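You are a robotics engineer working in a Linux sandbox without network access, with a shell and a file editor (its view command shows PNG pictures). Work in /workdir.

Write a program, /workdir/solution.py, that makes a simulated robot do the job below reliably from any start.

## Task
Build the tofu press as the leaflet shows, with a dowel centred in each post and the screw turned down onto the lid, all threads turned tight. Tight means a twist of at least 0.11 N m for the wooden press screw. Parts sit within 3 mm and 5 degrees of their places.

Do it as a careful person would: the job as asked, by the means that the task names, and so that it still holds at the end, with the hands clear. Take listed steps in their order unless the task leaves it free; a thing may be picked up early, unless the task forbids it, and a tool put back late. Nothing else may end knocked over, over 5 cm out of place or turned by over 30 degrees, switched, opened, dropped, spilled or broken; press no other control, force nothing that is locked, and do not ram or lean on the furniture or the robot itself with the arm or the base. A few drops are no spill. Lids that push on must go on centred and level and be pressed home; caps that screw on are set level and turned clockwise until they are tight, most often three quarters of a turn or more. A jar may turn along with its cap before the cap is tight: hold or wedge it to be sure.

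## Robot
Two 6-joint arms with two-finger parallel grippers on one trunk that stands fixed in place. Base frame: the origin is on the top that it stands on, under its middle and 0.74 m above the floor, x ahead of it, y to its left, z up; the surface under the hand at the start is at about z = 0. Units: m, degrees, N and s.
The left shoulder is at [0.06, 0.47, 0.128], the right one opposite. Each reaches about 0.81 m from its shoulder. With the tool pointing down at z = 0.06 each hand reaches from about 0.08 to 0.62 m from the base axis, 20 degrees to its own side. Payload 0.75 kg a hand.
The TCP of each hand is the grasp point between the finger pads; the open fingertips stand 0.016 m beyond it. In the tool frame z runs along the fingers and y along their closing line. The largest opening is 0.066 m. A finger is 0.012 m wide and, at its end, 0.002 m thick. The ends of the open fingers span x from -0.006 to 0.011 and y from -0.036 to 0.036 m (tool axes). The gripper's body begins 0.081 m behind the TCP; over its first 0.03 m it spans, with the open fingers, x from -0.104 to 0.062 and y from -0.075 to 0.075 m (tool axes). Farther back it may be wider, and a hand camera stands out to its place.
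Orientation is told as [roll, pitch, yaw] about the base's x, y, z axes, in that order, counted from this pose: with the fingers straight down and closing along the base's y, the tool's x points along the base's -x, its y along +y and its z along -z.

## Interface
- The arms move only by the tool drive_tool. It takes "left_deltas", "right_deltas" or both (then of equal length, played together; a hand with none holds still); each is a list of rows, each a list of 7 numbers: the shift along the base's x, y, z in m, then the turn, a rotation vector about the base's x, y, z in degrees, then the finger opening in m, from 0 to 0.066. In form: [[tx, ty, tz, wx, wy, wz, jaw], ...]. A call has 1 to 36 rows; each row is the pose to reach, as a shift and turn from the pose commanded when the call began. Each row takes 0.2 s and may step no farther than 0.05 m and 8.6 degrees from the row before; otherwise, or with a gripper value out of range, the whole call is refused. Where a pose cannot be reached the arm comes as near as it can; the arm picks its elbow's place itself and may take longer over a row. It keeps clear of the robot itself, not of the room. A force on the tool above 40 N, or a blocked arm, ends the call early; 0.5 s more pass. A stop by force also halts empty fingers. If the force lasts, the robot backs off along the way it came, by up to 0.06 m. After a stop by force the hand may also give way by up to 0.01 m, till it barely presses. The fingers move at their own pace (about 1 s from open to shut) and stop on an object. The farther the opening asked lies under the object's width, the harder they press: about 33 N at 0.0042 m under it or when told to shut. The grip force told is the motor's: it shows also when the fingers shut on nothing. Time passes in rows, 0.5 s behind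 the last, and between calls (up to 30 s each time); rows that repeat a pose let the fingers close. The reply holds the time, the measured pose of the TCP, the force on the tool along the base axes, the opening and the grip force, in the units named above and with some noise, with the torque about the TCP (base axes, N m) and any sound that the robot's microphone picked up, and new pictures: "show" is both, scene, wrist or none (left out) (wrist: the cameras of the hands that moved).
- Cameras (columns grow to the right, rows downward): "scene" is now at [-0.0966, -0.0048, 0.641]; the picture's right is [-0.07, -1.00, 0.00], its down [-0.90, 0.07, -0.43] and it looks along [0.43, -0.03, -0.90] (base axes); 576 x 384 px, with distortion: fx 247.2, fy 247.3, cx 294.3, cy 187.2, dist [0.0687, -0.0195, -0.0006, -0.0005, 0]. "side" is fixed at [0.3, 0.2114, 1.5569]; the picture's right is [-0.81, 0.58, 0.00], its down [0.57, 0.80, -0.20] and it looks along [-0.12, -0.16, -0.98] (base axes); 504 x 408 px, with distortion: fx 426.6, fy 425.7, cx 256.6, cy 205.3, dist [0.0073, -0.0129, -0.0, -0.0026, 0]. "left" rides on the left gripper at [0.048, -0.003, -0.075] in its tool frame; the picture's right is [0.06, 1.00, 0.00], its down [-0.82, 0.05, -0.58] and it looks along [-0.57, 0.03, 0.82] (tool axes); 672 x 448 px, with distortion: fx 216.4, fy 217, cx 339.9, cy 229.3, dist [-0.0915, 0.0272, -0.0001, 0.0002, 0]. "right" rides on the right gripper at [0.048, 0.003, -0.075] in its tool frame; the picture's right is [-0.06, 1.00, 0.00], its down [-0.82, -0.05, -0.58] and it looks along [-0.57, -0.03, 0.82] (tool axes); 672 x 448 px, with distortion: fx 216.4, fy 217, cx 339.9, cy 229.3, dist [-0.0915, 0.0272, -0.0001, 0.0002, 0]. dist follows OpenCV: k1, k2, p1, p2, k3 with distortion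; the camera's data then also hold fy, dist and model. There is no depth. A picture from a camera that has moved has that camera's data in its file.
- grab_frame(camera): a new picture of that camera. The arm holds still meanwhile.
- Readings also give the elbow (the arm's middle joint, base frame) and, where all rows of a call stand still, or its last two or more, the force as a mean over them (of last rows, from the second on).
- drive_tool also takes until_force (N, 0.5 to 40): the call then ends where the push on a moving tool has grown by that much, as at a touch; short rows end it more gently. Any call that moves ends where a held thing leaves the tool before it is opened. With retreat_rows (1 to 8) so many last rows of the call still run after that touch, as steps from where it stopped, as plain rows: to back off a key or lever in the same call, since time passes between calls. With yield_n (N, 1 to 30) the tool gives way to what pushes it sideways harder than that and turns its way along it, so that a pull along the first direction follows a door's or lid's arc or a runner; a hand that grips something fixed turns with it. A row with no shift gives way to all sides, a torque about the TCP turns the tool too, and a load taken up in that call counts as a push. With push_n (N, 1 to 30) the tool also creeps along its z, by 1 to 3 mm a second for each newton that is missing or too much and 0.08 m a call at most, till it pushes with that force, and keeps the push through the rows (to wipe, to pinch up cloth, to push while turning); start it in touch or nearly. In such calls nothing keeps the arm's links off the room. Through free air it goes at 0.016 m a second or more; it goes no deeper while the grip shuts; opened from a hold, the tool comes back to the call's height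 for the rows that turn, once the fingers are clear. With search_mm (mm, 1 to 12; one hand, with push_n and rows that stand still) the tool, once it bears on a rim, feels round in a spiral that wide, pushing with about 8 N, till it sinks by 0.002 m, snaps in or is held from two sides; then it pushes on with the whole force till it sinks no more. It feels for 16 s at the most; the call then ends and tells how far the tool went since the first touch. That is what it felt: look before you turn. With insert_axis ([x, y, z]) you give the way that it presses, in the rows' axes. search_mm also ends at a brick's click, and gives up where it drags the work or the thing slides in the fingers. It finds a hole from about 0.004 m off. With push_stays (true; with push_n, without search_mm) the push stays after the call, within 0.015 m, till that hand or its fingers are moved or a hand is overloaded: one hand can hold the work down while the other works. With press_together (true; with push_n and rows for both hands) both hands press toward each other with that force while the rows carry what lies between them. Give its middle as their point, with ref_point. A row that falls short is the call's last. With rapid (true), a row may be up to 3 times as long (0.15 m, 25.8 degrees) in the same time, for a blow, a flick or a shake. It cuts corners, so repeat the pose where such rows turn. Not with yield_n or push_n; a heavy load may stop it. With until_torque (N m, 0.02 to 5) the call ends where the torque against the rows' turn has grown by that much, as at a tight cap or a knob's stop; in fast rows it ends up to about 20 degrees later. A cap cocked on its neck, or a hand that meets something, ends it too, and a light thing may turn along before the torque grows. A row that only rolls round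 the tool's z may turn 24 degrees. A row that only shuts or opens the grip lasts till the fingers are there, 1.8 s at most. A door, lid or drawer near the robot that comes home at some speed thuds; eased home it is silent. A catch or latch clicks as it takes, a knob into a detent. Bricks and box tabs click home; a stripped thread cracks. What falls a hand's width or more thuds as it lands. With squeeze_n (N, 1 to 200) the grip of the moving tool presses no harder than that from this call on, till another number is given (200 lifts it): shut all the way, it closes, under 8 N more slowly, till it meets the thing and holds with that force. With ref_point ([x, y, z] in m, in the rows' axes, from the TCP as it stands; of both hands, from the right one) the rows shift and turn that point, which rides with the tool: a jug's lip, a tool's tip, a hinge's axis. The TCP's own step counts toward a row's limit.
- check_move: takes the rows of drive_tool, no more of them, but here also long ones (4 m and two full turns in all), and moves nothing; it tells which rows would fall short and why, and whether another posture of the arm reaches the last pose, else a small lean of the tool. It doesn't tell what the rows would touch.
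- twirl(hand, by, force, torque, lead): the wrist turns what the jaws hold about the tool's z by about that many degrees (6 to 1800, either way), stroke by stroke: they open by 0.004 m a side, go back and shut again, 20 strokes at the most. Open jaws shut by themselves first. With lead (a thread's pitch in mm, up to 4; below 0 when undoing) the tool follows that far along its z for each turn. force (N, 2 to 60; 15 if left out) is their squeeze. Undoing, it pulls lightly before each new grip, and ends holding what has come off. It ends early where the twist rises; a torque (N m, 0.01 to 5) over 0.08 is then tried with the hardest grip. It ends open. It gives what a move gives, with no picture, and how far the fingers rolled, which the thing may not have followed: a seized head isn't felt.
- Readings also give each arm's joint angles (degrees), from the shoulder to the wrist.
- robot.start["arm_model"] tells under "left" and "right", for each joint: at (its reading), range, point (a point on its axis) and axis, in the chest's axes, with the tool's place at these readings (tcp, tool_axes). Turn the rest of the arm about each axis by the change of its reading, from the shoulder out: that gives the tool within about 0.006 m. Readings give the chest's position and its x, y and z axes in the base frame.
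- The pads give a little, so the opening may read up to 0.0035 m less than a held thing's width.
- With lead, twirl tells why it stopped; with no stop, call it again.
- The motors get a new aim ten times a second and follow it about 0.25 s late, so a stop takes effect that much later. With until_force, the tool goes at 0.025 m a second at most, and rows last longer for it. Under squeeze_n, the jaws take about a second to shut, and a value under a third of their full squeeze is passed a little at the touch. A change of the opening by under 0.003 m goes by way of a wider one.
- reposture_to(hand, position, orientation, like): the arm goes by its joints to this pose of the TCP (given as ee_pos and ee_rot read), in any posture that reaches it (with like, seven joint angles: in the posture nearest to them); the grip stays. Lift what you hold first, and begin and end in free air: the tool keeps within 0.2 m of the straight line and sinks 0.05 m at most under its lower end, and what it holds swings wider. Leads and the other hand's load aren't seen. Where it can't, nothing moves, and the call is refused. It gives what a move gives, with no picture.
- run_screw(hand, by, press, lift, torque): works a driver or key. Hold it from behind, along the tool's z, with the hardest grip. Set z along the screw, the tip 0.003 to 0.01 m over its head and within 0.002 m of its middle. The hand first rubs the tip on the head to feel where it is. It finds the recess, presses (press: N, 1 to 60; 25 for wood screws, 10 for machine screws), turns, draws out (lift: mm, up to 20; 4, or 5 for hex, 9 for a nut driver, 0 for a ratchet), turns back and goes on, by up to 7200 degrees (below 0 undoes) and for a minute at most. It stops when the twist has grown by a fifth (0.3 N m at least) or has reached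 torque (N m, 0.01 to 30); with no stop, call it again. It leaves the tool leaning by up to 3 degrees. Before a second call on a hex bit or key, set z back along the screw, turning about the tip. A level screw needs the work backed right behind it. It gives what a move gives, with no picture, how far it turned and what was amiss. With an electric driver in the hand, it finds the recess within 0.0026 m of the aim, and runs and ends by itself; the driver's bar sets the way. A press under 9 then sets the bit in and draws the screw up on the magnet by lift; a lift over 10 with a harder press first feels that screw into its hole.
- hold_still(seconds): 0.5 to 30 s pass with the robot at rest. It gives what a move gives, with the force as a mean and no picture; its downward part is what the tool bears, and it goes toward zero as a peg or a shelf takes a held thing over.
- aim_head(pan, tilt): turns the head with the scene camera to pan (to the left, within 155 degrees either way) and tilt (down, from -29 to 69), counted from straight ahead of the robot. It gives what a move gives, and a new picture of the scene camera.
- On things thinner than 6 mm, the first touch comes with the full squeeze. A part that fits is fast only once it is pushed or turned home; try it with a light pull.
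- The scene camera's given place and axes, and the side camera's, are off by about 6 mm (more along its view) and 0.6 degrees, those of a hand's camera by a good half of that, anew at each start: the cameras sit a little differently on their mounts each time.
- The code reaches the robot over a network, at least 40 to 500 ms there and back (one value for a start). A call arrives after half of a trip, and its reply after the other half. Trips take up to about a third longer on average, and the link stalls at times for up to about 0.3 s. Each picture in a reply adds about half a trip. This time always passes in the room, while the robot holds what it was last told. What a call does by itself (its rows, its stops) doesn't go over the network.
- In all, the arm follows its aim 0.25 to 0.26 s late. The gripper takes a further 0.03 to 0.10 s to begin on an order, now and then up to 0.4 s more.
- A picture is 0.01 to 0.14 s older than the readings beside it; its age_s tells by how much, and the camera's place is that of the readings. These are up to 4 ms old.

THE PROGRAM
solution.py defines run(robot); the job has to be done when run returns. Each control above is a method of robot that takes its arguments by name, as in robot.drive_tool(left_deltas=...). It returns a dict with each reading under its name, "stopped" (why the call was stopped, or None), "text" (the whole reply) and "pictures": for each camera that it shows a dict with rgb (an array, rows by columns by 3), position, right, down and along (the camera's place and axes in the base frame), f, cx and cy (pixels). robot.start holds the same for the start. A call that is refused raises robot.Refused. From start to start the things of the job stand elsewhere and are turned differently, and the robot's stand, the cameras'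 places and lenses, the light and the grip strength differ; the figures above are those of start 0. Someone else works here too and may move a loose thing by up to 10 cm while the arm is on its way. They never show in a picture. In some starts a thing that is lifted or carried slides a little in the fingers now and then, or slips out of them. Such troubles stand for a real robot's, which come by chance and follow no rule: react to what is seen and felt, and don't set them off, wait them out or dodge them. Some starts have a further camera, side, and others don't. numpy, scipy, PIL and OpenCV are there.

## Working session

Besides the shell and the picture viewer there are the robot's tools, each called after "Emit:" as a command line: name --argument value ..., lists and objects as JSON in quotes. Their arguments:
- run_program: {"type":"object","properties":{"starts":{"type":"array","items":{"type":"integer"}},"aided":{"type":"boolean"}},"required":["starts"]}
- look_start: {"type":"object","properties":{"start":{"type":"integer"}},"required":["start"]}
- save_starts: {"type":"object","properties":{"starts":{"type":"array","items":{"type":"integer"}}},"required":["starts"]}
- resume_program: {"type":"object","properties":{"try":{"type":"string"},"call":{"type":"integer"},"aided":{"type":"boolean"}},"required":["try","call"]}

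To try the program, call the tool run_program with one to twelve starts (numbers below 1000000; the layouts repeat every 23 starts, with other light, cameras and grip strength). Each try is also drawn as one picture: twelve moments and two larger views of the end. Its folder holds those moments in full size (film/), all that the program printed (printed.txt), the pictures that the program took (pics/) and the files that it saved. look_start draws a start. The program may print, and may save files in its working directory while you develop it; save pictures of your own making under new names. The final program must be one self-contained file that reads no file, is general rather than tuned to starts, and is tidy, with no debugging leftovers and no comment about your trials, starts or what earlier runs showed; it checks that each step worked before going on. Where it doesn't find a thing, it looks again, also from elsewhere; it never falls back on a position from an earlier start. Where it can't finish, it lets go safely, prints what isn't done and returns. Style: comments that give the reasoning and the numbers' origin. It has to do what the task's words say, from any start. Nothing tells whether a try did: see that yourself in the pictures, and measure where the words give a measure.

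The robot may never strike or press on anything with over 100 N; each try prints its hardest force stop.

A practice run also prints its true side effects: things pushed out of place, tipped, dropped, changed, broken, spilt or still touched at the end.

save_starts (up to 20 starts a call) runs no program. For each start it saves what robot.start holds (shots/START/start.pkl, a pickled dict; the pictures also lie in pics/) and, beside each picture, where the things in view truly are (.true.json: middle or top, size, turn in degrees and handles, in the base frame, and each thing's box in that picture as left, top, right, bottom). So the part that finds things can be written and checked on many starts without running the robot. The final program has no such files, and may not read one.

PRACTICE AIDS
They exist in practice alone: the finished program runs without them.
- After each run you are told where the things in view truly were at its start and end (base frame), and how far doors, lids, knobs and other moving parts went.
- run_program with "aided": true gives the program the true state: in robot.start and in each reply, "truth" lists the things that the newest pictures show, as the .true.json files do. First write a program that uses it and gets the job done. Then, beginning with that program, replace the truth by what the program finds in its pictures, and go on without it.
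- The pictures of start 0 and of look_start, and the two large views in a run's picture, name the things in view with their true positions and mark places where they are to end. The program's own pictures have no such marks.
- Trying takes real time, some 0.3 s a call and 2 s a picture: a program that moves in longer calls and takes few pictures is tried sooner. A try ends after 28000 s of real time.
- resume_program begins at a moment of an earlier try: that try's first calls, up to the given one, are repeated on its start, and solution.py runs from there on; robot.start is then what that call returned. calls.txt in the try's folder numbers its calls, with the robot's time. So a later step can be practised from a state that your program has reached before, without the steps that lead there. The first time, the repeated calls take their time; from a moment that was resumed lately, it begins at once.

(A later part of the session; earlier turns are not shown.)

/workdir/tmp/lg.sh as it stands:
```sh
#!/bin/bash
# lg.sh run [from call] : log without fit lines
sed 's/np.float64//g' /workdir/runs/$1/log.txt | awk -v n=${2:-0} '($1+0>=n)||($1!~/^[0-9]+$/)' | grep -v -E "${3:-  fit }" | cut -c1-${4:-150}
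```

```bash
cd /workdir; for s in 24 23; do echo "== $s"; n=$(grep -m1 "PLAN dowel" runs/025_start$s/log.txt | cut -d' ' -f1); m=$(grep -m1 "PLAN screw" runs/025_start$s/log.txt | cut -d' ' -f1); tmp/lg.sh 025_start$s $n '  fit |MARK|home' 140 | awk -v m=$m '$1<=m'; done
```

```text
== 24
560 1066s PLAN dowel right 3.8 cost 0.0 [112.    0.  127.7]
563 1074s spot dowel 0.77 [-2.3 0.1 -2.2 | 0.1 0.9 0.2]
565 1076s spot dowel 0.71 [-0.5 0.1 -0.7 | 0.2 1.0 0.2]
566 1078s at grasp dowel [-0.1 -0.4 0.2 | 0.1 -0.1 -0.4]
569 1081s grip dowel 0.62 [-0.3 -0.2 0.2 | -0.0 -0.9 0.0] 0.0105
573 1101s watch 23 1.02 [-119.7    -1.64  128.79   76.86   58.95  131.4 ]
575 1101s   off [0.2 0.0 8.0 | -1.4 0.5 0.2] 62.8 err [-0.6  1.  -0. ] 0.0104
578 1104s   off [1.7 0.0 1.6 | -1.9 -0.0 -0.4] 51.6 err [-0.9 -1.   0.6] 0.0104
585 1110s   off [0.8 0.0 -0.1 | 1.6 0.1 -0.0] 44.0 err [-0.2 -1.7  0.3] 0.0104
585 1110s    sway 1
589 1118s   off [0.5 0.0 -0.8 | 2.7 -0.2 0.3] 40.9 err [-1.2 -1.5  0.5] 0.0104
592 1121s   off [-0.0 0.0 0.7 | 0.2 0.1 -0.2] 30.4 err [-0.4 -0.9  1. ] 0.0104
595 1124s   off [-0.2 0.0 0.4 | 1.8 -0.2 0.8] 20.5 err [-0.4 -0.2  1.7] 0.0104
600 1130s SEAT dowel 0.76 [0.4 -20.0 -1.2 | 0.8 0.6 1.2] err [-0.3  0.1  0.5]
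604 1149s REFIT dowel 1 2.9303475051983114 [  0.  -26.5   9. ]
606 1153s SEAT dowel 0.6 [0.5 -19.5 -1.0 | 2.1 0.6 1.0] err [-0.3 -0.4  0.7]
608 1156s SEAT dowel 0.64 [0.7 -18.8 -0.1 | 2.6 0.6 0.5] err [-0.5 -1.1  1.6]
609 1159s at grasp dowel [0.3 0.9 0.9 | -0.1 0.1 0.1]
612 1167s watch 25 1.07 [ -46.52   26.02   77.35  -58.7    96.18 -139.7 ]
614 1167s   off [0.2 0.0 0.9 | 1.9 1.0 -0.2] 20.6 err [-1.6 -1.5  1.4] 0.0102
617 1170s   off [0.4 0.0 1.9 | 1.7 -0.5 -0.0] 13.7 err [-1.1 -0.3  2.2] 0.0102
620 1173s   off [0.4 -0.0 -0.8 | -0.7 -0.1 -0.3] 1.1 err [ 0.  -0.   0.6] 0.0102
624 1176s   off [0.4 -0.0 -0.9 | 0.2 -0.1 -0.2] -2.4 err [ 0.2 -0.1  0.2] 0.0102
628 1179s   off [0.4 -0.0 0.5 | 0.3 -0.0 0.1] 0.6 err [ 0.   0.5 -0.3] 0.0102
633 1185s SEAT dowel 0.72 [-0.8 0.8 -1.6 | -0.3 0.5 -0.6] err [-0.5 -0.7  0.1]
636 1196s PLAN dowel right 3.66 cost 0.6 [-112.     0.   127.7]
638 1199s spot dowel 0.72 [-1.5 0.6 -1.6 | 0.1 0.9 0.2]
640 1202s spot dowel 0.79 [-0.9 -0.0 -1.1 | -0.1 0.1 -0.0]
641 1203s at grasp dowel [-1.2 0.1 0.0 | -0.4 0.0 -0.1]
644 1207s grip dowel 0.77 [1.6 -0.1 -0.2 | -0.1 0.4 0.0] 0.0102
647 1224s watch 90 1.01 [-77.88  24.44  68.36  31.08  74.18 162.74]
649 1224s   off [0.9 0.0 11.4 | -1.1 -0.7 0.3] 60.6 err [-0.9 -2.  -0.4] 0.0102
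652 1227s   off [1.5 0.0 -1.4 | -0.9 -0.3 -0.6] 53.1 err [-0.8 -1.5  0.2] 0.0102
658 1232s   off [0.9 0.0 0.1 | 1.2 0.1 0.0] 45.0 err [-0.6 -1.2 -0.9] 0.0102
658 1232s    sway 1
662 1239s   off [0.8 -0.0 0.1 | -1.2 -0.4 -0.0] 40.4 err [-0.2 -2.9 -0.1] 0.0102
665 1242s   off [0.7 -0.0 0.6 | 0.7 -0.1 -0.4] 31.6 err [ 0.3 -2.5  0.5] 0.0102
668 1245s   off [0.2 -0.0 -0.5 | -0.1 0.2 0.0] 21.1 err [-0.1 -1.9  0.3] 0.0102
673 1250s SEAT dowel 0.7 [1.1 -17.7 -1.9 | -0.1 -0.3 0.8] err [-0.4 -2.5 -0.2]
676 1266s REFIT dowel 1 2.788939099239701 [  0.   -37.26   7.58]
678 1270s SEAT dowel 0.71 [1.0 -17.9 -2.6 | 0.4 -0.2 0.4] err [-0.3 -2.3 -0.9]
680 1273s SEAT dowel 0.7 [0.8 -18.8 -3.0 | 1.0 -0.1 0.3] err [-0.1 -1.4 -1.3]
681 1275s at grasp dowel [0.3 -0.2 -0.0 | -0.0 -0.0 -0.1]
683 1283s watch 90 1.0 [ -80.7     6.01   96.45   42.49   53.66 -143.51]
685 1283s   off [0.0 0.0 -0.7 | 3.1 0.1 -1.0] 18.8 err [ 0.2 -1.2 -0.4] 0.0106
688 1286s   off [0.9 -0.0 1.1 | -1.0 0.2 -0.1] 14.1 err [-0.2 -1.1 -0.5] 0.0106
691 1289s   off [0.7 -0.0 -0.0 | -0.2 0.1 0.1] 0.4 err [-0.  -0.6 -0.1] 0.0106
696 1295s SEAT dowel 0.76 [0.6 -0.3 -2.1 | -0.5 -0.1 0.8] err [-0.2 -0.9 -0.4]
698 1304s PLAN screw right 4.61 cost 0 [  0.   0. 134.]
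== 23
503 865s PLAN dowel right 3.78 cost 0.0 [-112.     0.   127.7]
506 873s spot dowel 0.77 [-1.8 0.7 -1.8 | -0.0 0.9 0.3]
508 875s spot dowel 0.75 [-0.4 0.2 -0.7 | 0.0 0.8 0.2]
509 877s at grasp dowel [-0.6 -0.4 -0.4 | -0.1 0.1 -0.1]
512 880s grip dowel 0.67 [0.1 -0.3 1.4 | -0.1 -1.8 -0.1] 0.0104
515 895s watch 23 1.01 [-47.87  48.58  38.57 -66.62 110.4   98.42]
517 895s   off [-0.7 0.0 8.7 | -2.9 0.1 -0.8] 61.3 err [ 1.1 -0.3 -0.6] 0.0104
520 897s   off [0.2 -0.0 -0.3 | -0.6 0.3 0.3] 52.4 err [ 1.3  1.  -1. ] 0.0104
527 903s   off [1.5 -0.0 0.2 | 0.3 -0.2 -0.3] 41.1 err [ 0.8  1.9 -0.4] 0.0104
530 906s   off [0.2 -0.0 0.3 | 0.0 -0.1 -0.1] 31.5 err [ 0.8  1.2 -1.3] 0.0104
533 908s   off [0.7 -0.0 0.3 | -0.2 -0.1 0.3] 21.6 err [ 0.6  0.3 -1.1] 0.0104
538 914s SEAT dowel 0.8 [0.7 -20.5 -3.1 | 0.1 0.4 1.5] err [ 1.3  0.4 -1.4]
541 927s REFIT dowel 1 2.8165607791329395 [  0.  -26.5   9. ]
543 931s SEAT dowel 0.58 [0.4 -19.9 -3.6 | 1.0 0.3 2.1] err [ 1.1  1.  -1.9]
545 934s SEAT dowel 0.61 [0.4 -19.5 -2.2 | 0.8 0.4 1.6] err [ 1.1  1.5 -0.5]
546 936s at grasp dowel [-1.4 -1.2 -1.5 | 0.0 -0.4 0.1]
549 946s watch 28 1.06 [-47.85  48.42  39.08 -66.49 110.26  98.77]
551 946s   off [2.1 -0.1 -1.8 | -0.0 0.5 -0.4] 20.7 err [ 1.6  1.5 -1.3] 0.0104
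554 949s   off [0.3 -0.0 -0.4 | 0.1 -0.4 -0.5] 13.3 err [ 1.1  1.4 -1.1] 0.0104
557 952s   off [0.4 -0.0 -0.8 | 1.2 -0.4 0.7] 3.1 err [ 0.4  0.3 -2.1] 0.0104
557 952s    sway 1
561 961s   off [0.5 -0.0 -0.3 | 0.1 -0.5 0.9] -0.0 err [ 0.7  0.6 -0.6] 0.0104
566 966s SEAT dowel 0.73 [0.3 2.2 -3.1 | -0.1 0.3 2.7] err [ 0.3  1.2 -1.4]
569 979s PLAN dowel right 3.55 cost 0.15 [112.    0.  127.7]
572 987s spot dowel 0.75 [-2.3 0.4 -1.5 | -0.0 0.3 0.2]
574 988s spot dowel 0.8 [-0.8 0.4 -0.6 | 0.1 0.9 0.1]
575 990s at grasp dowel [-0.9 -1.7 1.3 | 0.3 -0.2 -0.2]
578 994s grip dowel 0.73 [0.5 -0.2 -1.5 | -0.1 -0.3 0.0] 0.0107
580 1005s watch 63 1.02 [-84.55  15.67  90.08  53.72  59.96 -85.55]
582 1005s   off [2.9 -0.0 10.9 | -0.5 -0.9 0.1] 60.9 err [ 1.5  0.8 -1.7] 0.0107
585 1008s   off [0.9 -0.0 -0.9 | 0.0 0.1 -0.6] 54.0 err [ 0.8  0.6 -1.7] 0.0107
591 1013s   off [0.6 -0.0 -0.3 | -0.4 -0.2 -0.5] 40.6 err [ 0.3  1.2 -2. ] 0.0107
594 1016s   off [0.2 -0.0 0.6 | -0.4 -0.3 -0.6] 31.9 err [ 1.1  1.  -1. ] 0.0107
597 1018s   off [-0.1 0.0 0.3 | -0.2 0.4 0.1] 20.4 err [ 0.1  0.7 -1.2] 0.0107
602 1024s SEAT dowel 0.74 [0.5 -20.3 -3.5 | -0.5 0.2 0.3] err [ 1.1  0.7 -1.8]
604 1034s REFIT dowel 1 2.746613194116498 [  0.   -37.26   7.58]
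606 1038s SEAT dowel 0.65 [-0.0 -20.0 -4.0 | -0.2 -0.1 0.4] err [ 0.6  1.1 -2.3]
608 1040s SEAT dowel 0.68 [-0.2 -20.2 -4.0 | 0.3 -0.0 0.5] err [ 0.4  0.8 -2.3]
609 1043s at grasp dowel [0.5 0.9 1.9 | -0.1 0.0 -0.0]
611 1052s watch 90 1.0 [ -81.4     5.49  102.43   62.84   48.52 -163.89]
613 1052s   off [-0.2 0.0 -0.4 | 2.2 -0.0 0.6] 20.3 err [ 0.8  0.6 -0.6] 0.0102
616 1054s   off [0.6 0.0 1.1 | 2.4 -0.3 0.1] 14.5 err [-0.1  1.2  1.2] 0.0102
619 1057s   off [0.7 0.0 0.7 | -3.3 -0.2 -0.1] 0.7 err [ 0.1  1.2 -0. ] 0.0102
624 1061s   off [0.6 -0.0 0.4 | 0.1 -0.1 -0.5] -0.7 err [0.2 2.8 0.4] 0.0102
629 1067s SEAT dowel 0.74 [1.1 2.5 -2.3 | -1.6 -0.1 0.1] err [ 0.1  1.5 -0.6]
631 1077s REFIT dowel 1 2.9075435970427943 [  0.  -26.5   9. ]
633 1081s SEAT dowel 0.63 [-0.2 0.9 -3.0 | 0.9 0.1 2.7] err [-0.1 -0.1 -1.3]
635 1084s SEAT dowel 0.64 [-0.1 2.6 -3.6 | -0.3 0.2 2.6] err [-0.   1.6 -1.9]
636 1086s at grasp dowel [0.0 -0.7 -0.3 | -0.0 -0.3 0.1]
639 1095s watch 25 1.06 [-47.78  48.24  39.41 -66.43 110.27  98.95]
641 1095s   off [0.9 -0.0 -1.8 | 0.9 -0.0 1.6] -1.1 err [ 0.3  1.3 -1.9] 0.0102
644 1098s   off [1.7 -0.1 -0.1 | -0.4 0.2 -1.4] 0.0 err [ 0.1  1.  -1.1] 0.0102
649 1103s SEAT dowel 0.73 [1.2 1.0 -3.5 | 0.2 0.3 0.9] err [ 0.2  1.  -1.8]
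652 1116s PLAN screw right 4.67 cost 0 [  0.   0. 134.]
```

```bash
cd /workdir; for s in 23 24 25 26 33 36; do echo "== $s"; grep -E "SEAT|PRINT|REFIT|ASIDE|DRAGGED" runs/025_start$s/log.txt | grep -v "SEAT screw" | sed 's/np.float64//g' | cut -c1-120; done
```

```text
== 23
57 132s DRAGGED right [17.1 -6.5 -0.9 | -0.1 -0.3 -5.4]
69 153s DRAGGED right [15.6 -6.1 -1.2 | -0.2 -0.3 -4.6]
74 164s PRINT trouble: the press isn't where it was
132 283s DRAGGED right [1.1 -3.4 -2.0 | -0.1 0.2 -0.6]
178 351s SEAT long side 0.85 [-0.2 -0.2 0.6 | -0.4 0.0 0.2] err [ 0.6 -0.1  0.6]
212 410s SEAT long side 0.82 [0.1 -0.1 -0.3 | -0.5 -0.4 -0.1] err [ 0.2  0.  -0.3]
251 477s SEAT short side 0.92 [1.2 -0.0 -0.2 | 0.5 0.2 -0.3] err [ 1.  -0.1 -0.7]
285 535s SEAT short side 0.9 [-0.3 0.1 -0.3 | -0.1 -0.3 -0.5] err [ 0.9 -0.3 -0.8]
346 611s SEAT lid 0.91 [-0.3 0.7 -0.9 | 0.5 -0.0 -0.2] err [ 0.7 -0.2 -1.4]
400 688s SEAT post 0.73 [0.0 0.1 -0.5 | -0.1 -0.3 0.0] err [-0.2  0.2 -0.3]
439 750s SEAT post 0.81 [-0.0 -1.0 -0.5 | -0.7 -0.0 0.4] err [ 0.2 -1.1 -0.3]
441 760s REFIT post 1 3.85 [ 0.   -7.26 55.58]
443 764s SEAT post 0.57 [0.6 -0.1 -1.2 | -0.0 -0.5 -0.8] err [ 0.4 -0.  -1. ]
445 766s SEAT post 0.63 [0.5 -0.0 -1.8 | 0.1 -0.5 -0.3] err [ 0.3  0.  -1.6]
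447 768s SEAT post 0.7 [-0.2 0.1 -0.9 | 0.2 0.1 -0.8] err [-0.4  0.2 -0.7]
461 791s SEAT post 0.72 [0.4 -0.2 -0.5 | 0.2 -0.4 0.4] err [ 0.2 -0.1 -0.3]
500 852s SEAT beam 0.76 [0.4 0.7 -1.6 | -0.3 -0.5 0.0] err [ 0.6 -0.6 -1.4]
538 914s SEAT dowel 0.8 [0.7 -20.5 -3.1 | 0.1 0.4 1.5] err [ 1.3  0.4 -1.4]
541 927s REFIT dowel 1 2.8165607791329395 [  0.  -26.5   9. ]
543 931s SEAT dowel 0.58 [0.4 -19.9 -3.6 | 1.0 0.3 2.1] err [ 1.1  1.  -1.9]
545 934s SEAT dowel 0.61 [0.4 -19.5 -2.2 | 0.8 0.4 1.6] err [ 1.1  1.5 -0.5]
566 966s SEAT dowel 0.73 [0.3 2.2 -3.1 | -0.1 0.3 2.7] err [ 0.3  1.2 -1.4]
602 1024s SEAT dowel 0.74 [0.5 -20.3 -3.5 | -0.5 0.2 0.3] err [ 1.1  0.7 -1.8]
604 1034s REFIT dowel 1 2.746613194116498 [  0.   -37.26   7.58]
606 1038s SEAT dowel 0.65 [-0.0 -20.0 -4.0 | -0.2 -0.1 0.4] err [ 0.6  1.1 -2.3]
608 1040s SEAT dowel 0.68 [-0.2 -20.2 -4.0 | 0.3 -0.0 0.5] err [ 0.4  0.8 -2.3]
629 1067s SEAT dowel 0.74 [1.1 2.5 -2.3 | -1.6 -0.1 0.1] err [ 0.1  1.5 -0.6]
631 1077s REFIT dowel 1 2.9075435970427943 [  0.  -26.5   9. ]
633 1081s SEAT dowel 0.63 [-0.2 0.9 -3.0 | 0.9 0.1 2.7] err [-0.1 -0.1 -1.3]
635 1084s SEAT dowel 0.64 [-0.1 2.6 -3.6 | -0.3 0.2 2.6] err [-0.   1.6 -1.9]
649 1103s SEAT dowel 0.73 [1.2 1.0 -3.5 | 0.2 0.3 0.9] err [ 0.2  1.  -1.8]
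832 1349s PRINT trouble: the screw isn't where it was let go
838 1364s PRINT The press is built and its screw is tight.
== 24
50 124s PRINT trouble: the press isn't where it was
107 244s DRAGGED left [-14.0 -1.1 -1.1 | 0.2 -0.3 -8.0]
120 270s DRAGGED left [-13.9 -1.2 -1.4 | 0.2 0.1 -7.1]
134 300s DRAGGED left [-13.4 -1.1 -1.2 | 0.2 0.0 -6.4]
148 330s DRAGGED left [-13.1 -1.2 -1.2 | 0.2 -0.0 -6.2]
162 360s DRAGGED left [-12.8 -1.2 -1.5 | 0.3 0.1 -5.7]
176 388s DRAGGED left [-13.0 -1.2 -1.0 | 0.3 0.1 -5.8]
190 418s DRAGGED left [-12.4 -1.2 -1.2 | 0.2 0.1 -5.4]
204 447s DRAGGED left [-12.2 -1.4 -1.1 | 0.2 0.1 -5.2]
218 477s DRAGGED left [-11.9 -0.8 -1.7 | 0.3 0.1 -4.8]
232 506s DRAGGED left [-11.7 -1.2 -1.2 | 0.3 0.1 -4.6]
268 569s SEAT long side 0.82 [-0.8 0.6 0.5 | 0.4 -0.4 0.3] err [0.  0.7 0.5]
307 638s SEAT long side 0.85 [0.3 0.5 0.0 | -0.2 -0.2 -0.1] err [ 0.5 -0.5  0. ]
345 705s SEAT short side 0.92 [0.7 -0.0 -0.1 | -0.1 0.1 0.0] err [-0.  -0.5 -0.6]
383 771s SEAT short side 0.92 [1.1 0.9 -0.2 | -0.2 -0.0 0.1] err [ 0.3 -0.6 -0.7]
424 830s SEAT lid 0.87 [0.3 -0.7 -0.7 | -0.7 0.1 -0.2] err [ 0.3  0.3 -1.2]
457 878s SEAT post 0.7 [0.4 0.8 0.2 | -0.1 0.6 0.3] err [0.9 0.7 0.4]
459 887s ASIDE post right [ 549.93 -250.03   78.94] [-0.    0.01  1.  ] [368.73 140.44  82.  ] [0. 0. 1.]
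517 981s SEAT post 0.8 [0.3 -1.1 -0.3 | -0.6 -0.0 0.0] err [ 0.8 -0.9 -0.1]
555 1044s SEAT beam 0.85 [-0.0 -0.9 -0.8 | 0.0 0.1 -0.1] err [-1.  -1.  -0.6]
600 1130s SEAT dowel 0.76 [0.4 -20.0 -1.2 | 0.8 0.6 1.2] err [-0.3  0.1  0.5]
604 1149s REFIT dowel 1 2.9303475051983114 [  0.  -26.5   9. ]
606 1153s SEAT dowel 0.6 [0.5 -19.5 -1.0 | 2.1 0.6 1.0] err [-0.3 -0.4  0.7]
608 1156s SEAT dowel 0.64 [0.7 -18.8 -0.1 | 2.6 0.6 0.5] err [-0.5 -1.1  1.6]
633 1185s SEAT dowel 0.72 [-0.8 0.8 -1.6 | -0.3 0.5 -0.6] err [-0.5 -0.7  0.1]
673 1250s SEAT dowel 0.7 [1.1 -17.7 -1.9 | -0.1 -0.3 0.8] err [-0.4 -2.5 -0.2]
676 1266s REFIT dowel 1 2.788939099239701 [  0.   -37.26   7.58]
678 1270s SEAT dowel 0.71 [1.0 -17.9 -2.6 | 0.4 -0.2 0.4] err [-0.3 -2.3 -0.9]
680 1273s SEAT dowel 0.7 [0.8 -18.8 -3.0 | 1.0 -0.1 0.3] err [-0.1 -1.4 -1.3]
696 1295s SEAT dowel 0.76 [0.6 -0.3 -2.1 | -0.5 -0.1 0.8] err [-0.2 -0.9 -0.4]
733 1368s PRINT trouble: the screw isn't where it was let go
782 1470s REFIT screw 1 3.768236678251261 [ 0.  0. 35.]
902 1674s PRINT Not done: a dowel isn't in its place
== 25
46 87s ASIDE beam right [194.53 -69.64  20.51] [-0.02 -0.12  0.99] [ 566.87 -400.98   15.  ] [0. 0. 1.]
63 147s ASIDE lid left [ 97.43 149.08  37.05] [0. 0. 1.] [128.7  181.71  37.5 ] [0. 0. 1.]
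91 199s PRINT trouble: the press isn't where it was
148 313s DRAGGED right [8.0 -5.3 -1.3 | -0.2 -0.4 -2.5]
181 363s SEAT long side 0.89 [0.7 -0.8 0.1 | -0.2 -0.1 -0.0] err [ 0.1 -0.8  0.1]
213 420s SEAT long side 0.83 [-1.1 -0.6 -0.3 | -0.3 -0.3 0.1] err [ 0.8 -0.4 -0.3]
250 479s SEAT short side 0.92 [-0.9 -1.3 -0.1 | 0.0 -0.3 0.0] err [ 0.3 -0.8 -0.6]
286 544s SEAT short side 0.91 [0.6 0.4 -0.1 | -0.2 0.3 -0.2] err [ 0.4 -0.8 -0.6]
327 605s SEAT lid 0.88 [-0.5 -0.6 -0.7 | 0.4 -0.1 -0.2] err [ 0.5 -0.5 -1.2]
381 682s SEAT post 0.62 [0.4 -0.8 -0.9 | -0.2 -0.0 -0.5] err [-0.1 -0.7 -0.7]
422 749s SEAT post 0.83 [-0.3 -0.2 -0.5 | -0.1 0.0 0.0] err [ 0.8  1.  -0.3]
465 825s SEAT beam 0.85 [0.6 -0.8 -1.1 | 0.1 0.1 -0.1] err [ 1.5  0.2 -0.9]
502 891s SEAT dowel 0.8 [-0.5 -21.8 -1.9 | 2.5 0.2 -0.3] err [ 0.2  1.1 -0.2]
504 901s REFIT post 0 -inf [ 0.  -3.5 57. ]
504 901s REFIT post 0 -inf [ 0.  -3.5 57. ]
504 901s REFIT post 0 -inf [ 0.  -3.5 57. ]
504 901s REFIT post 0 -inf [ 0.  -3.5 57. ]
504 901s REFIT dowel 1 2.949873336942164 [  0.  -26.5   9. ]
506 905s SEAT dowel 0.62 [-0.4 -21.6 -2.5 | 4.9 0.1 -0.2] err [ 0.2  1.3 -0.8]
508 907s SEAT dowel 0.65 [-0.2 -20.5 -2.2 | 5.7 0.2 -0.2] err [ 0.5  2.4 -0.5]
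510 909s SEAT dowel 0.61 [0.0 -22.0 -1.6 | 4.7 0.3 -0.3] err [0.7 0.9 0.1]
568 984s SEAT dowel 0.74 [-1.9 3.0 -1.7 | 0.2 0.3 0.3] err [ 0.4 -0.1  0. ]
571 995s REFIT dowel 0 2.6942173677670826 [ 0.  26.5  9. ]
573 1000s SEAT dowel 0.63 [-1.3 2.6 -2.5 | 1.3 0.6 0.4] err [ 1.  -0.5 -0.8]
575 1002s SEAT dowel 0.61 [-1.1 2.3 -2.6 | 0.5 0.7 0.3] err [ 1.2 -0.7 -0.9]
588 1022s SEAT dowel 0.67 [0.2 0.6 -1.8 | -0.0 0.5 0.2] err [ 0.3  1.4 -0.1]
590 1033s PRINT trouble: the dowel can't be taken where it lies
634 1116s PRINT trouble: the dowel can't be taken where it lies
714 1269s SEAT dowel 0.71 [-0.7 -19.2 -1.6 | 0.8 -0.1 -0.2] err [-0.9  0.   0.1]
716 1278s REFIT post 0 -inf [ 0.  -3.5 57. ]
716 1278s REFIT post 0 -inf [ 0.  -3.5 57. ]
716 1278s REFIT post 0 -inf [ 0.  -3.5 57. ]
716 1278s REFIT post 0 -inf [ 0.  -3.5 57. ]
716 1278s REFIT dowel 1 2.735745146403839 [  0.   -30.5    9.39]
718 1283s SEAT dowel 0.62 [-0.7 -19.1 -1.0 | 0.8 -0.0 -0.0] err [-0.9  0.1  0.7]
720 1285s SEAT dowel 0.66 [-0.6 -18.5 -1.5 | 1.8 0.0 -0.2] err [-0.7  0.7  0.2]
736 1307s SEAT dowel 0.72 [0.2 2.1 -1.8 | -0.6 -0.1 -0.9] err [ 0.1  1.2 -0.1]
738 1316s REFIT dowel 1 2.774899678599135 [  0.  -26.5   9. ]
740 1321s SEAT dowel 0.63 [-0.3 -1.1 -1.6 | 0.3 0.1 0.3] err [-0.2 -0.3  0.1]
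742 1323s SEAT dowel 0.57 [-0.2 0.4 -3.0 | -0.2 0.1 0.3] err [-0.1  1.3 -1.3]
756 1341s SEAT dowel 0.75 [-1.4 -0.7 -2.2 | 0.3 0.2 1.2] err [-0.3  0.2 -0.5]
794 1411s PRINT trouble: the screw isn't where it was let go
843 1510s REFIT screw 1 3.726431637273462 [ 0.  0. 35.]
876 1583s PRINT trouble: the screw isn't where it was let go
924 1677s REFIT screw 1 3.6815245180683247 [ 0.  0. 35.]
943 1722s PRINT trouble: the screw isn't where it was let go
961 1765s PRINT a picture is left out: the left hand stopped: stopped in row 18 (left hand): the arm was blocked (upper 
991 1821s REFIT screw 1 3.8024884710328273 [ 0.  0. 35.]
1009 1863s PRINT trouble: the screw isn't where it was let go
1058 1963s REFIT screw 1 3.822822696115729 [ 0.  0. 35.]
1078 2006s PRINT trouble: the screw isn't where it was let go
1126 2100s REFIT dowel 1 2.6152267094769943 [  0.  -26.5   9. ]
1128 2112s SEAT dowel 0.6 [-1.2 2.6 -4.0 | 0.3 0.2 -0.4] err [ 0.1  0.6 -2.3]
1130 2114s SEAT dowel 0.68 [-1.1 2.7 -3.8 | 0.6 0.3 -0.4] err [ 0.1  0.6 -2.1]
1155 2145s SEAT dowel 0.69 [-2.1 -0.2 -1.8 | -0.2 0.5 0.2] err [ 0.   0.8 -0.1]
1158 2157s PRINT trouble: the screw can't be turned
1202 2237s PRINT trouble: the screw can't be turned
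1246 2328s PRINT trouble: the screw can't be turned
1289 2413s PRINT trouble: the screw can't be turned
1291 2424s PRINT Not done: a screw isn't in its place; the screw isn't tight
== 26
50 128s PRINT trouble: the press isn't where it was
108 255s DRAGGED right [-5.2 -1.7 -1.2 | -0.3 -0.1 -0.2]
141 311s SEAT long side 0.83 [0.5 -1.2 0.9 | -0.9 0.2 0.1] err [ 0.3 -1.1  0.9]
172 367s SEAT long side 0.82 [-0.1 -0.1 -0.1 | -0.5 -0.3 0.0] err [-0.7  0.1 -0.1]
209 431s SEAT short side 0.89 [0.7 0.2 -0.1 | -0.3 -0.3 -0.1] err [-0.2 -0.3 -0.6]
247 501s SEAT short side 0.91 [-0.0 -0.2 -0.2 | -0.8 -0.1 -0.1] err [-1.2 -1.  -0.7]
290 564s SEAT lid 0.84 [-0.6 1.1 -0.9 | 0.3 0.0 0.0] err [-0.6 -0.9 -1.4]
333 641s SEAT post 0.62 [5.1 -0.9 -1.2 | -0.4 0.0 -2.8] err [ 0.8 -0.9 -1. ]
336 655s REFIT post 0 3.85 [ 0.    7.26 55.58]
338 660s SEAT post 0.71 [5.2 -0.5 -2.5 | -0.1 -0.3 -2.4] err [ 1.  -0.5 -2.3]
340 662s SEAT post 0.7 [5.0 0.0 -2.1 | 0.0 -0.2 -2.5] err [ 0.8 -0.  -1.9]
354 686s SEAT post 0.67 [-0.5 0.2 -0.4 | 0.3 -0.2 -0.2] err [ 0.3 -0.6 -0.2]
394 756s SEAT post 0.7 [-0.4 1.2 -0.1 | 0.4 -0.1 0.3] err [ 0.6 -0.2  0.1]
439 835s SEAT beam 0.8 [0.3 0.3 -1.0 | 0.1 0.2 -0.0] err [ 1.3  0.3 -0.8]
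476 909s SEAT dowel 0.76 [1.0 -19.8 -3.0 | 0.1 0.6 0.6] err [ 0.3  1.  -1.3]
479 922s REFIT dowel 1 2.894252881666518 [  0.  -26.5   9. ]
481 927s SEAT dowel 0.57 [0.9 -19.1 -3.1 | 0.3 0.6 0.6] err [ 0.3  1.7 -1.4]
483 930s SEAT dowel 0.58 [1.3 -19.0 -2.8 | 0.1 0.6 0.3] err [ 0.6  1.9 -1.1]
543 1021s SEAT dowel 0.68 [-0.7 0.2 -1.9 | -0.1 0.6 1.0] err [-0.6 -0.9 -0.2]
586 1094s SEAT dowel 0.67 [0.8 -20.7 -2.3 | 0.9 -0.2 -0.1] err [-1.   0.4 -0.6]
588 1104s REFIT dowel 1 2.865247646638837 [  0.   -37.26   7.58]
590 1109s SEAT dowel 0.67 [0.6 -20.7 -3.2 | 1.4 0.1 0.1] err [-1.2  0.3 -1.5]
592 1112s SEAT dowel 0.68 [0.5 -20.8 -3.8 | 2.3 0.1 0.3] err [-1.3  0.3 -2.1]
608 1136s SEAT dowel 0.75 [0.9 0.3 -2.2 | -0.9 0.1 0.4] err [-0.2  0.3 -0.5]
615 1154s PRINT trouble: the right hand stopped: out of reach
661 1246s PRINT trouble: a screw isn't found
821 1600s PRINT The press is built and its screw is tight.
== 33
57 152s DRAGGED right [9.4 -3.9 -2.5 | -0.1 -0.3 -2.5]
84 203s SEAT long side 0.87 [0.1 -0.7 0.3 | -0.3 -0.1 -0.2] err [-0.5 -0.8  0.3]
113 267s SEAT long side 0.89 [0.7 -0.6 0.0 | 0.1 -0.2 0.0] err [-0.7  0.4  0. ]
150 345s SEAT short side 0.92 [0.3 1.1 -0.1 | 0.0 0.0 0.1] err [ 0.1  0.8 -0.6]
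159 376s PRINT trouble: the left hand stopped: out of reach
255 574s SEAT short side 0.82 [1.0 -0.2 0.1 | -0.0 -0.0 -0.0] err [-0.3 -0.2 -0.4]
300 657s SEAT lid 0.76 [-0.1 0.5 -0.8 | 0.2 -0.2 -0.1] err [-0.1 -0.5 -1.3]
345 738s SEAT post 0.74 [0.1 -0.1 -0.5 | -0.3 -0.4 0.9] err [-0.3  0.  -0.3]
390 828s SEAT post 0.76 [-0.2 -0.2 -0.6 | -0.3 0.1 0.2] err [ 0.6  0.1 -0.4]
437 913s SEAT beam 0.84 [0.2 -0.2 -1.0 | 0.1 -0.2 0.0] err [ 0.8  0.3 -0.8]
475 993s SEAT dowel 0.73 [-0.2 -21.2 -2.3 | 3.0 0.1 0.5] err [-0.2  0.7 -0.6]
477 1005s REFIT post 0 -inf [ 0.  -3.5 57. ]
477 1005s REFIT post 0 -inf [ 0.  -3.5 57. ]
477 1005s REFIT post 0 -inf [ 0.  -3.5 57. ]
477 1005s REFIT post 0 -inf [ 0.  -3.5 57. ]
477 1005s REFIT dowel 1 2.944414191719344 [  0.  -26.5   9. ]
479 1010s SEAT dowel 0.56 [0.4 -20.2 -1.9 | 2.6 0.2 0.6] err [ 0.4  1.7 -0.2]
481 1014s SEAT dowel 0.66 [0.4 -20.8 -2.2 | 3.3 0.3 0.7] err [ 0.4  1.1 -0.5]
497 1041s SEAT dowel 0.68 [-0.6 1.4 -2.1 | 0.1 0.1 1.2] err [-0.4  0.3 -0.4]
533 1114s SEAT dowel 0.74 [1.2 -21.3 -3.1 | 2.0 0.1 1.9] err [-0.1 -0.2 -1.4]
535 1125s REFIT dowel 1 2.828158326221195 [  0.   -37.26   7.58]
537 1130s SEAT dowel 0.66 [0.6 -20.9 -3.3 | 2.3 -0.1 2.3] err [-0.7  0.2 -1.6]
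539 1133s SEAT dowel 0.7 [0.5 -21.0 -4.0 | 2.8 0.0 2.4] err [-0.7  0.1 -2.3]
559 1165s SEAT dowel 0.75 [0.6 0.4 -2.2 | -0.2 -0.1 -0.5] err [-0.5 -0.5 -0.5]
702 1444s PRINT Not done: a lid isn't in its place
== 36
57 151s DRAGGED left [8.0 2.4 -1.1 | 0.3 -0.9 2.8]
88 211s SEAT long side 0.85 [-0.6 1.2 0.7 | 1.2 -0.0 -0.1] err [-0.2  1.2  0.7]
124 283s SEAT long side 0.86 [-1.0 0.2 -0.4 | -1.0 -0.4 -0.1] err [-0.3  0.1 -0.4]
160 355s SEAT short side 0.92 [-0.3 -0.5 -0.1 | -0.1 -0.0 -0.0] err [ 0.4  0.4 -0.6]
198 432s SEAT short side 0.92 [-0.7 -1.0 -0.2 | 0.1 0.0 0.2] err [ 0.  -0.5 -0.7]
238 502s SEAT lid 0.75 [0.1 0.3 -0.7 | 0.3 -0.2 0.2] err [-0.1  0.7 -1.2]
292 596s SEAT post 0.78 [0.5 0.7 0.3 | -0.4 0.4 -0.7] err [-0.2  0.8  0.5]
336 684s SEAT post 0.75 [0.3 1.0 -1.7 | 0.7 0.3 1.7] err [ 0.   0.9 -1.5]
378 760s SEAT beam 0.82 [0.2 -0.2 -1.0 | -0.5 -0.1 0.2] err [-0.8 -0.1 -0.8]
418 841s SEAT dowel 0.79 [0.4 -20.3 -3.4 | 0.4 0.4 0.7] err [-0.2 -0.8 -1.7]
421 855s REFIT dowel 1 2.819561312410877 [  0.  -26.5   9. ]
423 860s SEAT dowel 0.58 [0.2 -19.4 -3.1 | -0.3 0.4 0.8] err [-0.  -1.7 -1.4]
425 863s SEAT dowel 0.64 [-0.1 -19.5 -2.4 | -0.1 0.4 1.1] err [ 0.3 -1.6 -0.7]
442 892s SEAT dowel 0.71 [-0.9 -1.0 -2.3 | 0.1 0.5 0.4] err [-0.2 -0.1 -0.6]
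475 953s SEAT dowel 0.73 [-0.1 -18.9 -0.8 | 2.7 0.1 -0.1] err [-0.5 -1.   0.9]
477 964s REFIT dowel 1 2.860646483586047 [  0.   -37.26   7.58]
479 969s SEAT dowel 0.68 [-0.5 -20.3 -1.2 | 3.1 -0.0 -0.3] err [-0.2  0.4  0.5]
481 972s SEAT dowel 0.69 [-0.5 -20.5 -2.4 | 3.5 0.1 -0.3] err [-0.1  0.6 -0.7]
512 1024s SEAT dowel 0.7 [0.5 -0.3 -2.2 | -0.3 -0.1 -0.0] err [-0.4  1.4 -0.5]
713 1354s PRINT trouble: the screw isn't where it was let go
720 1375s PRINT The press is built and its screw is tight.
```

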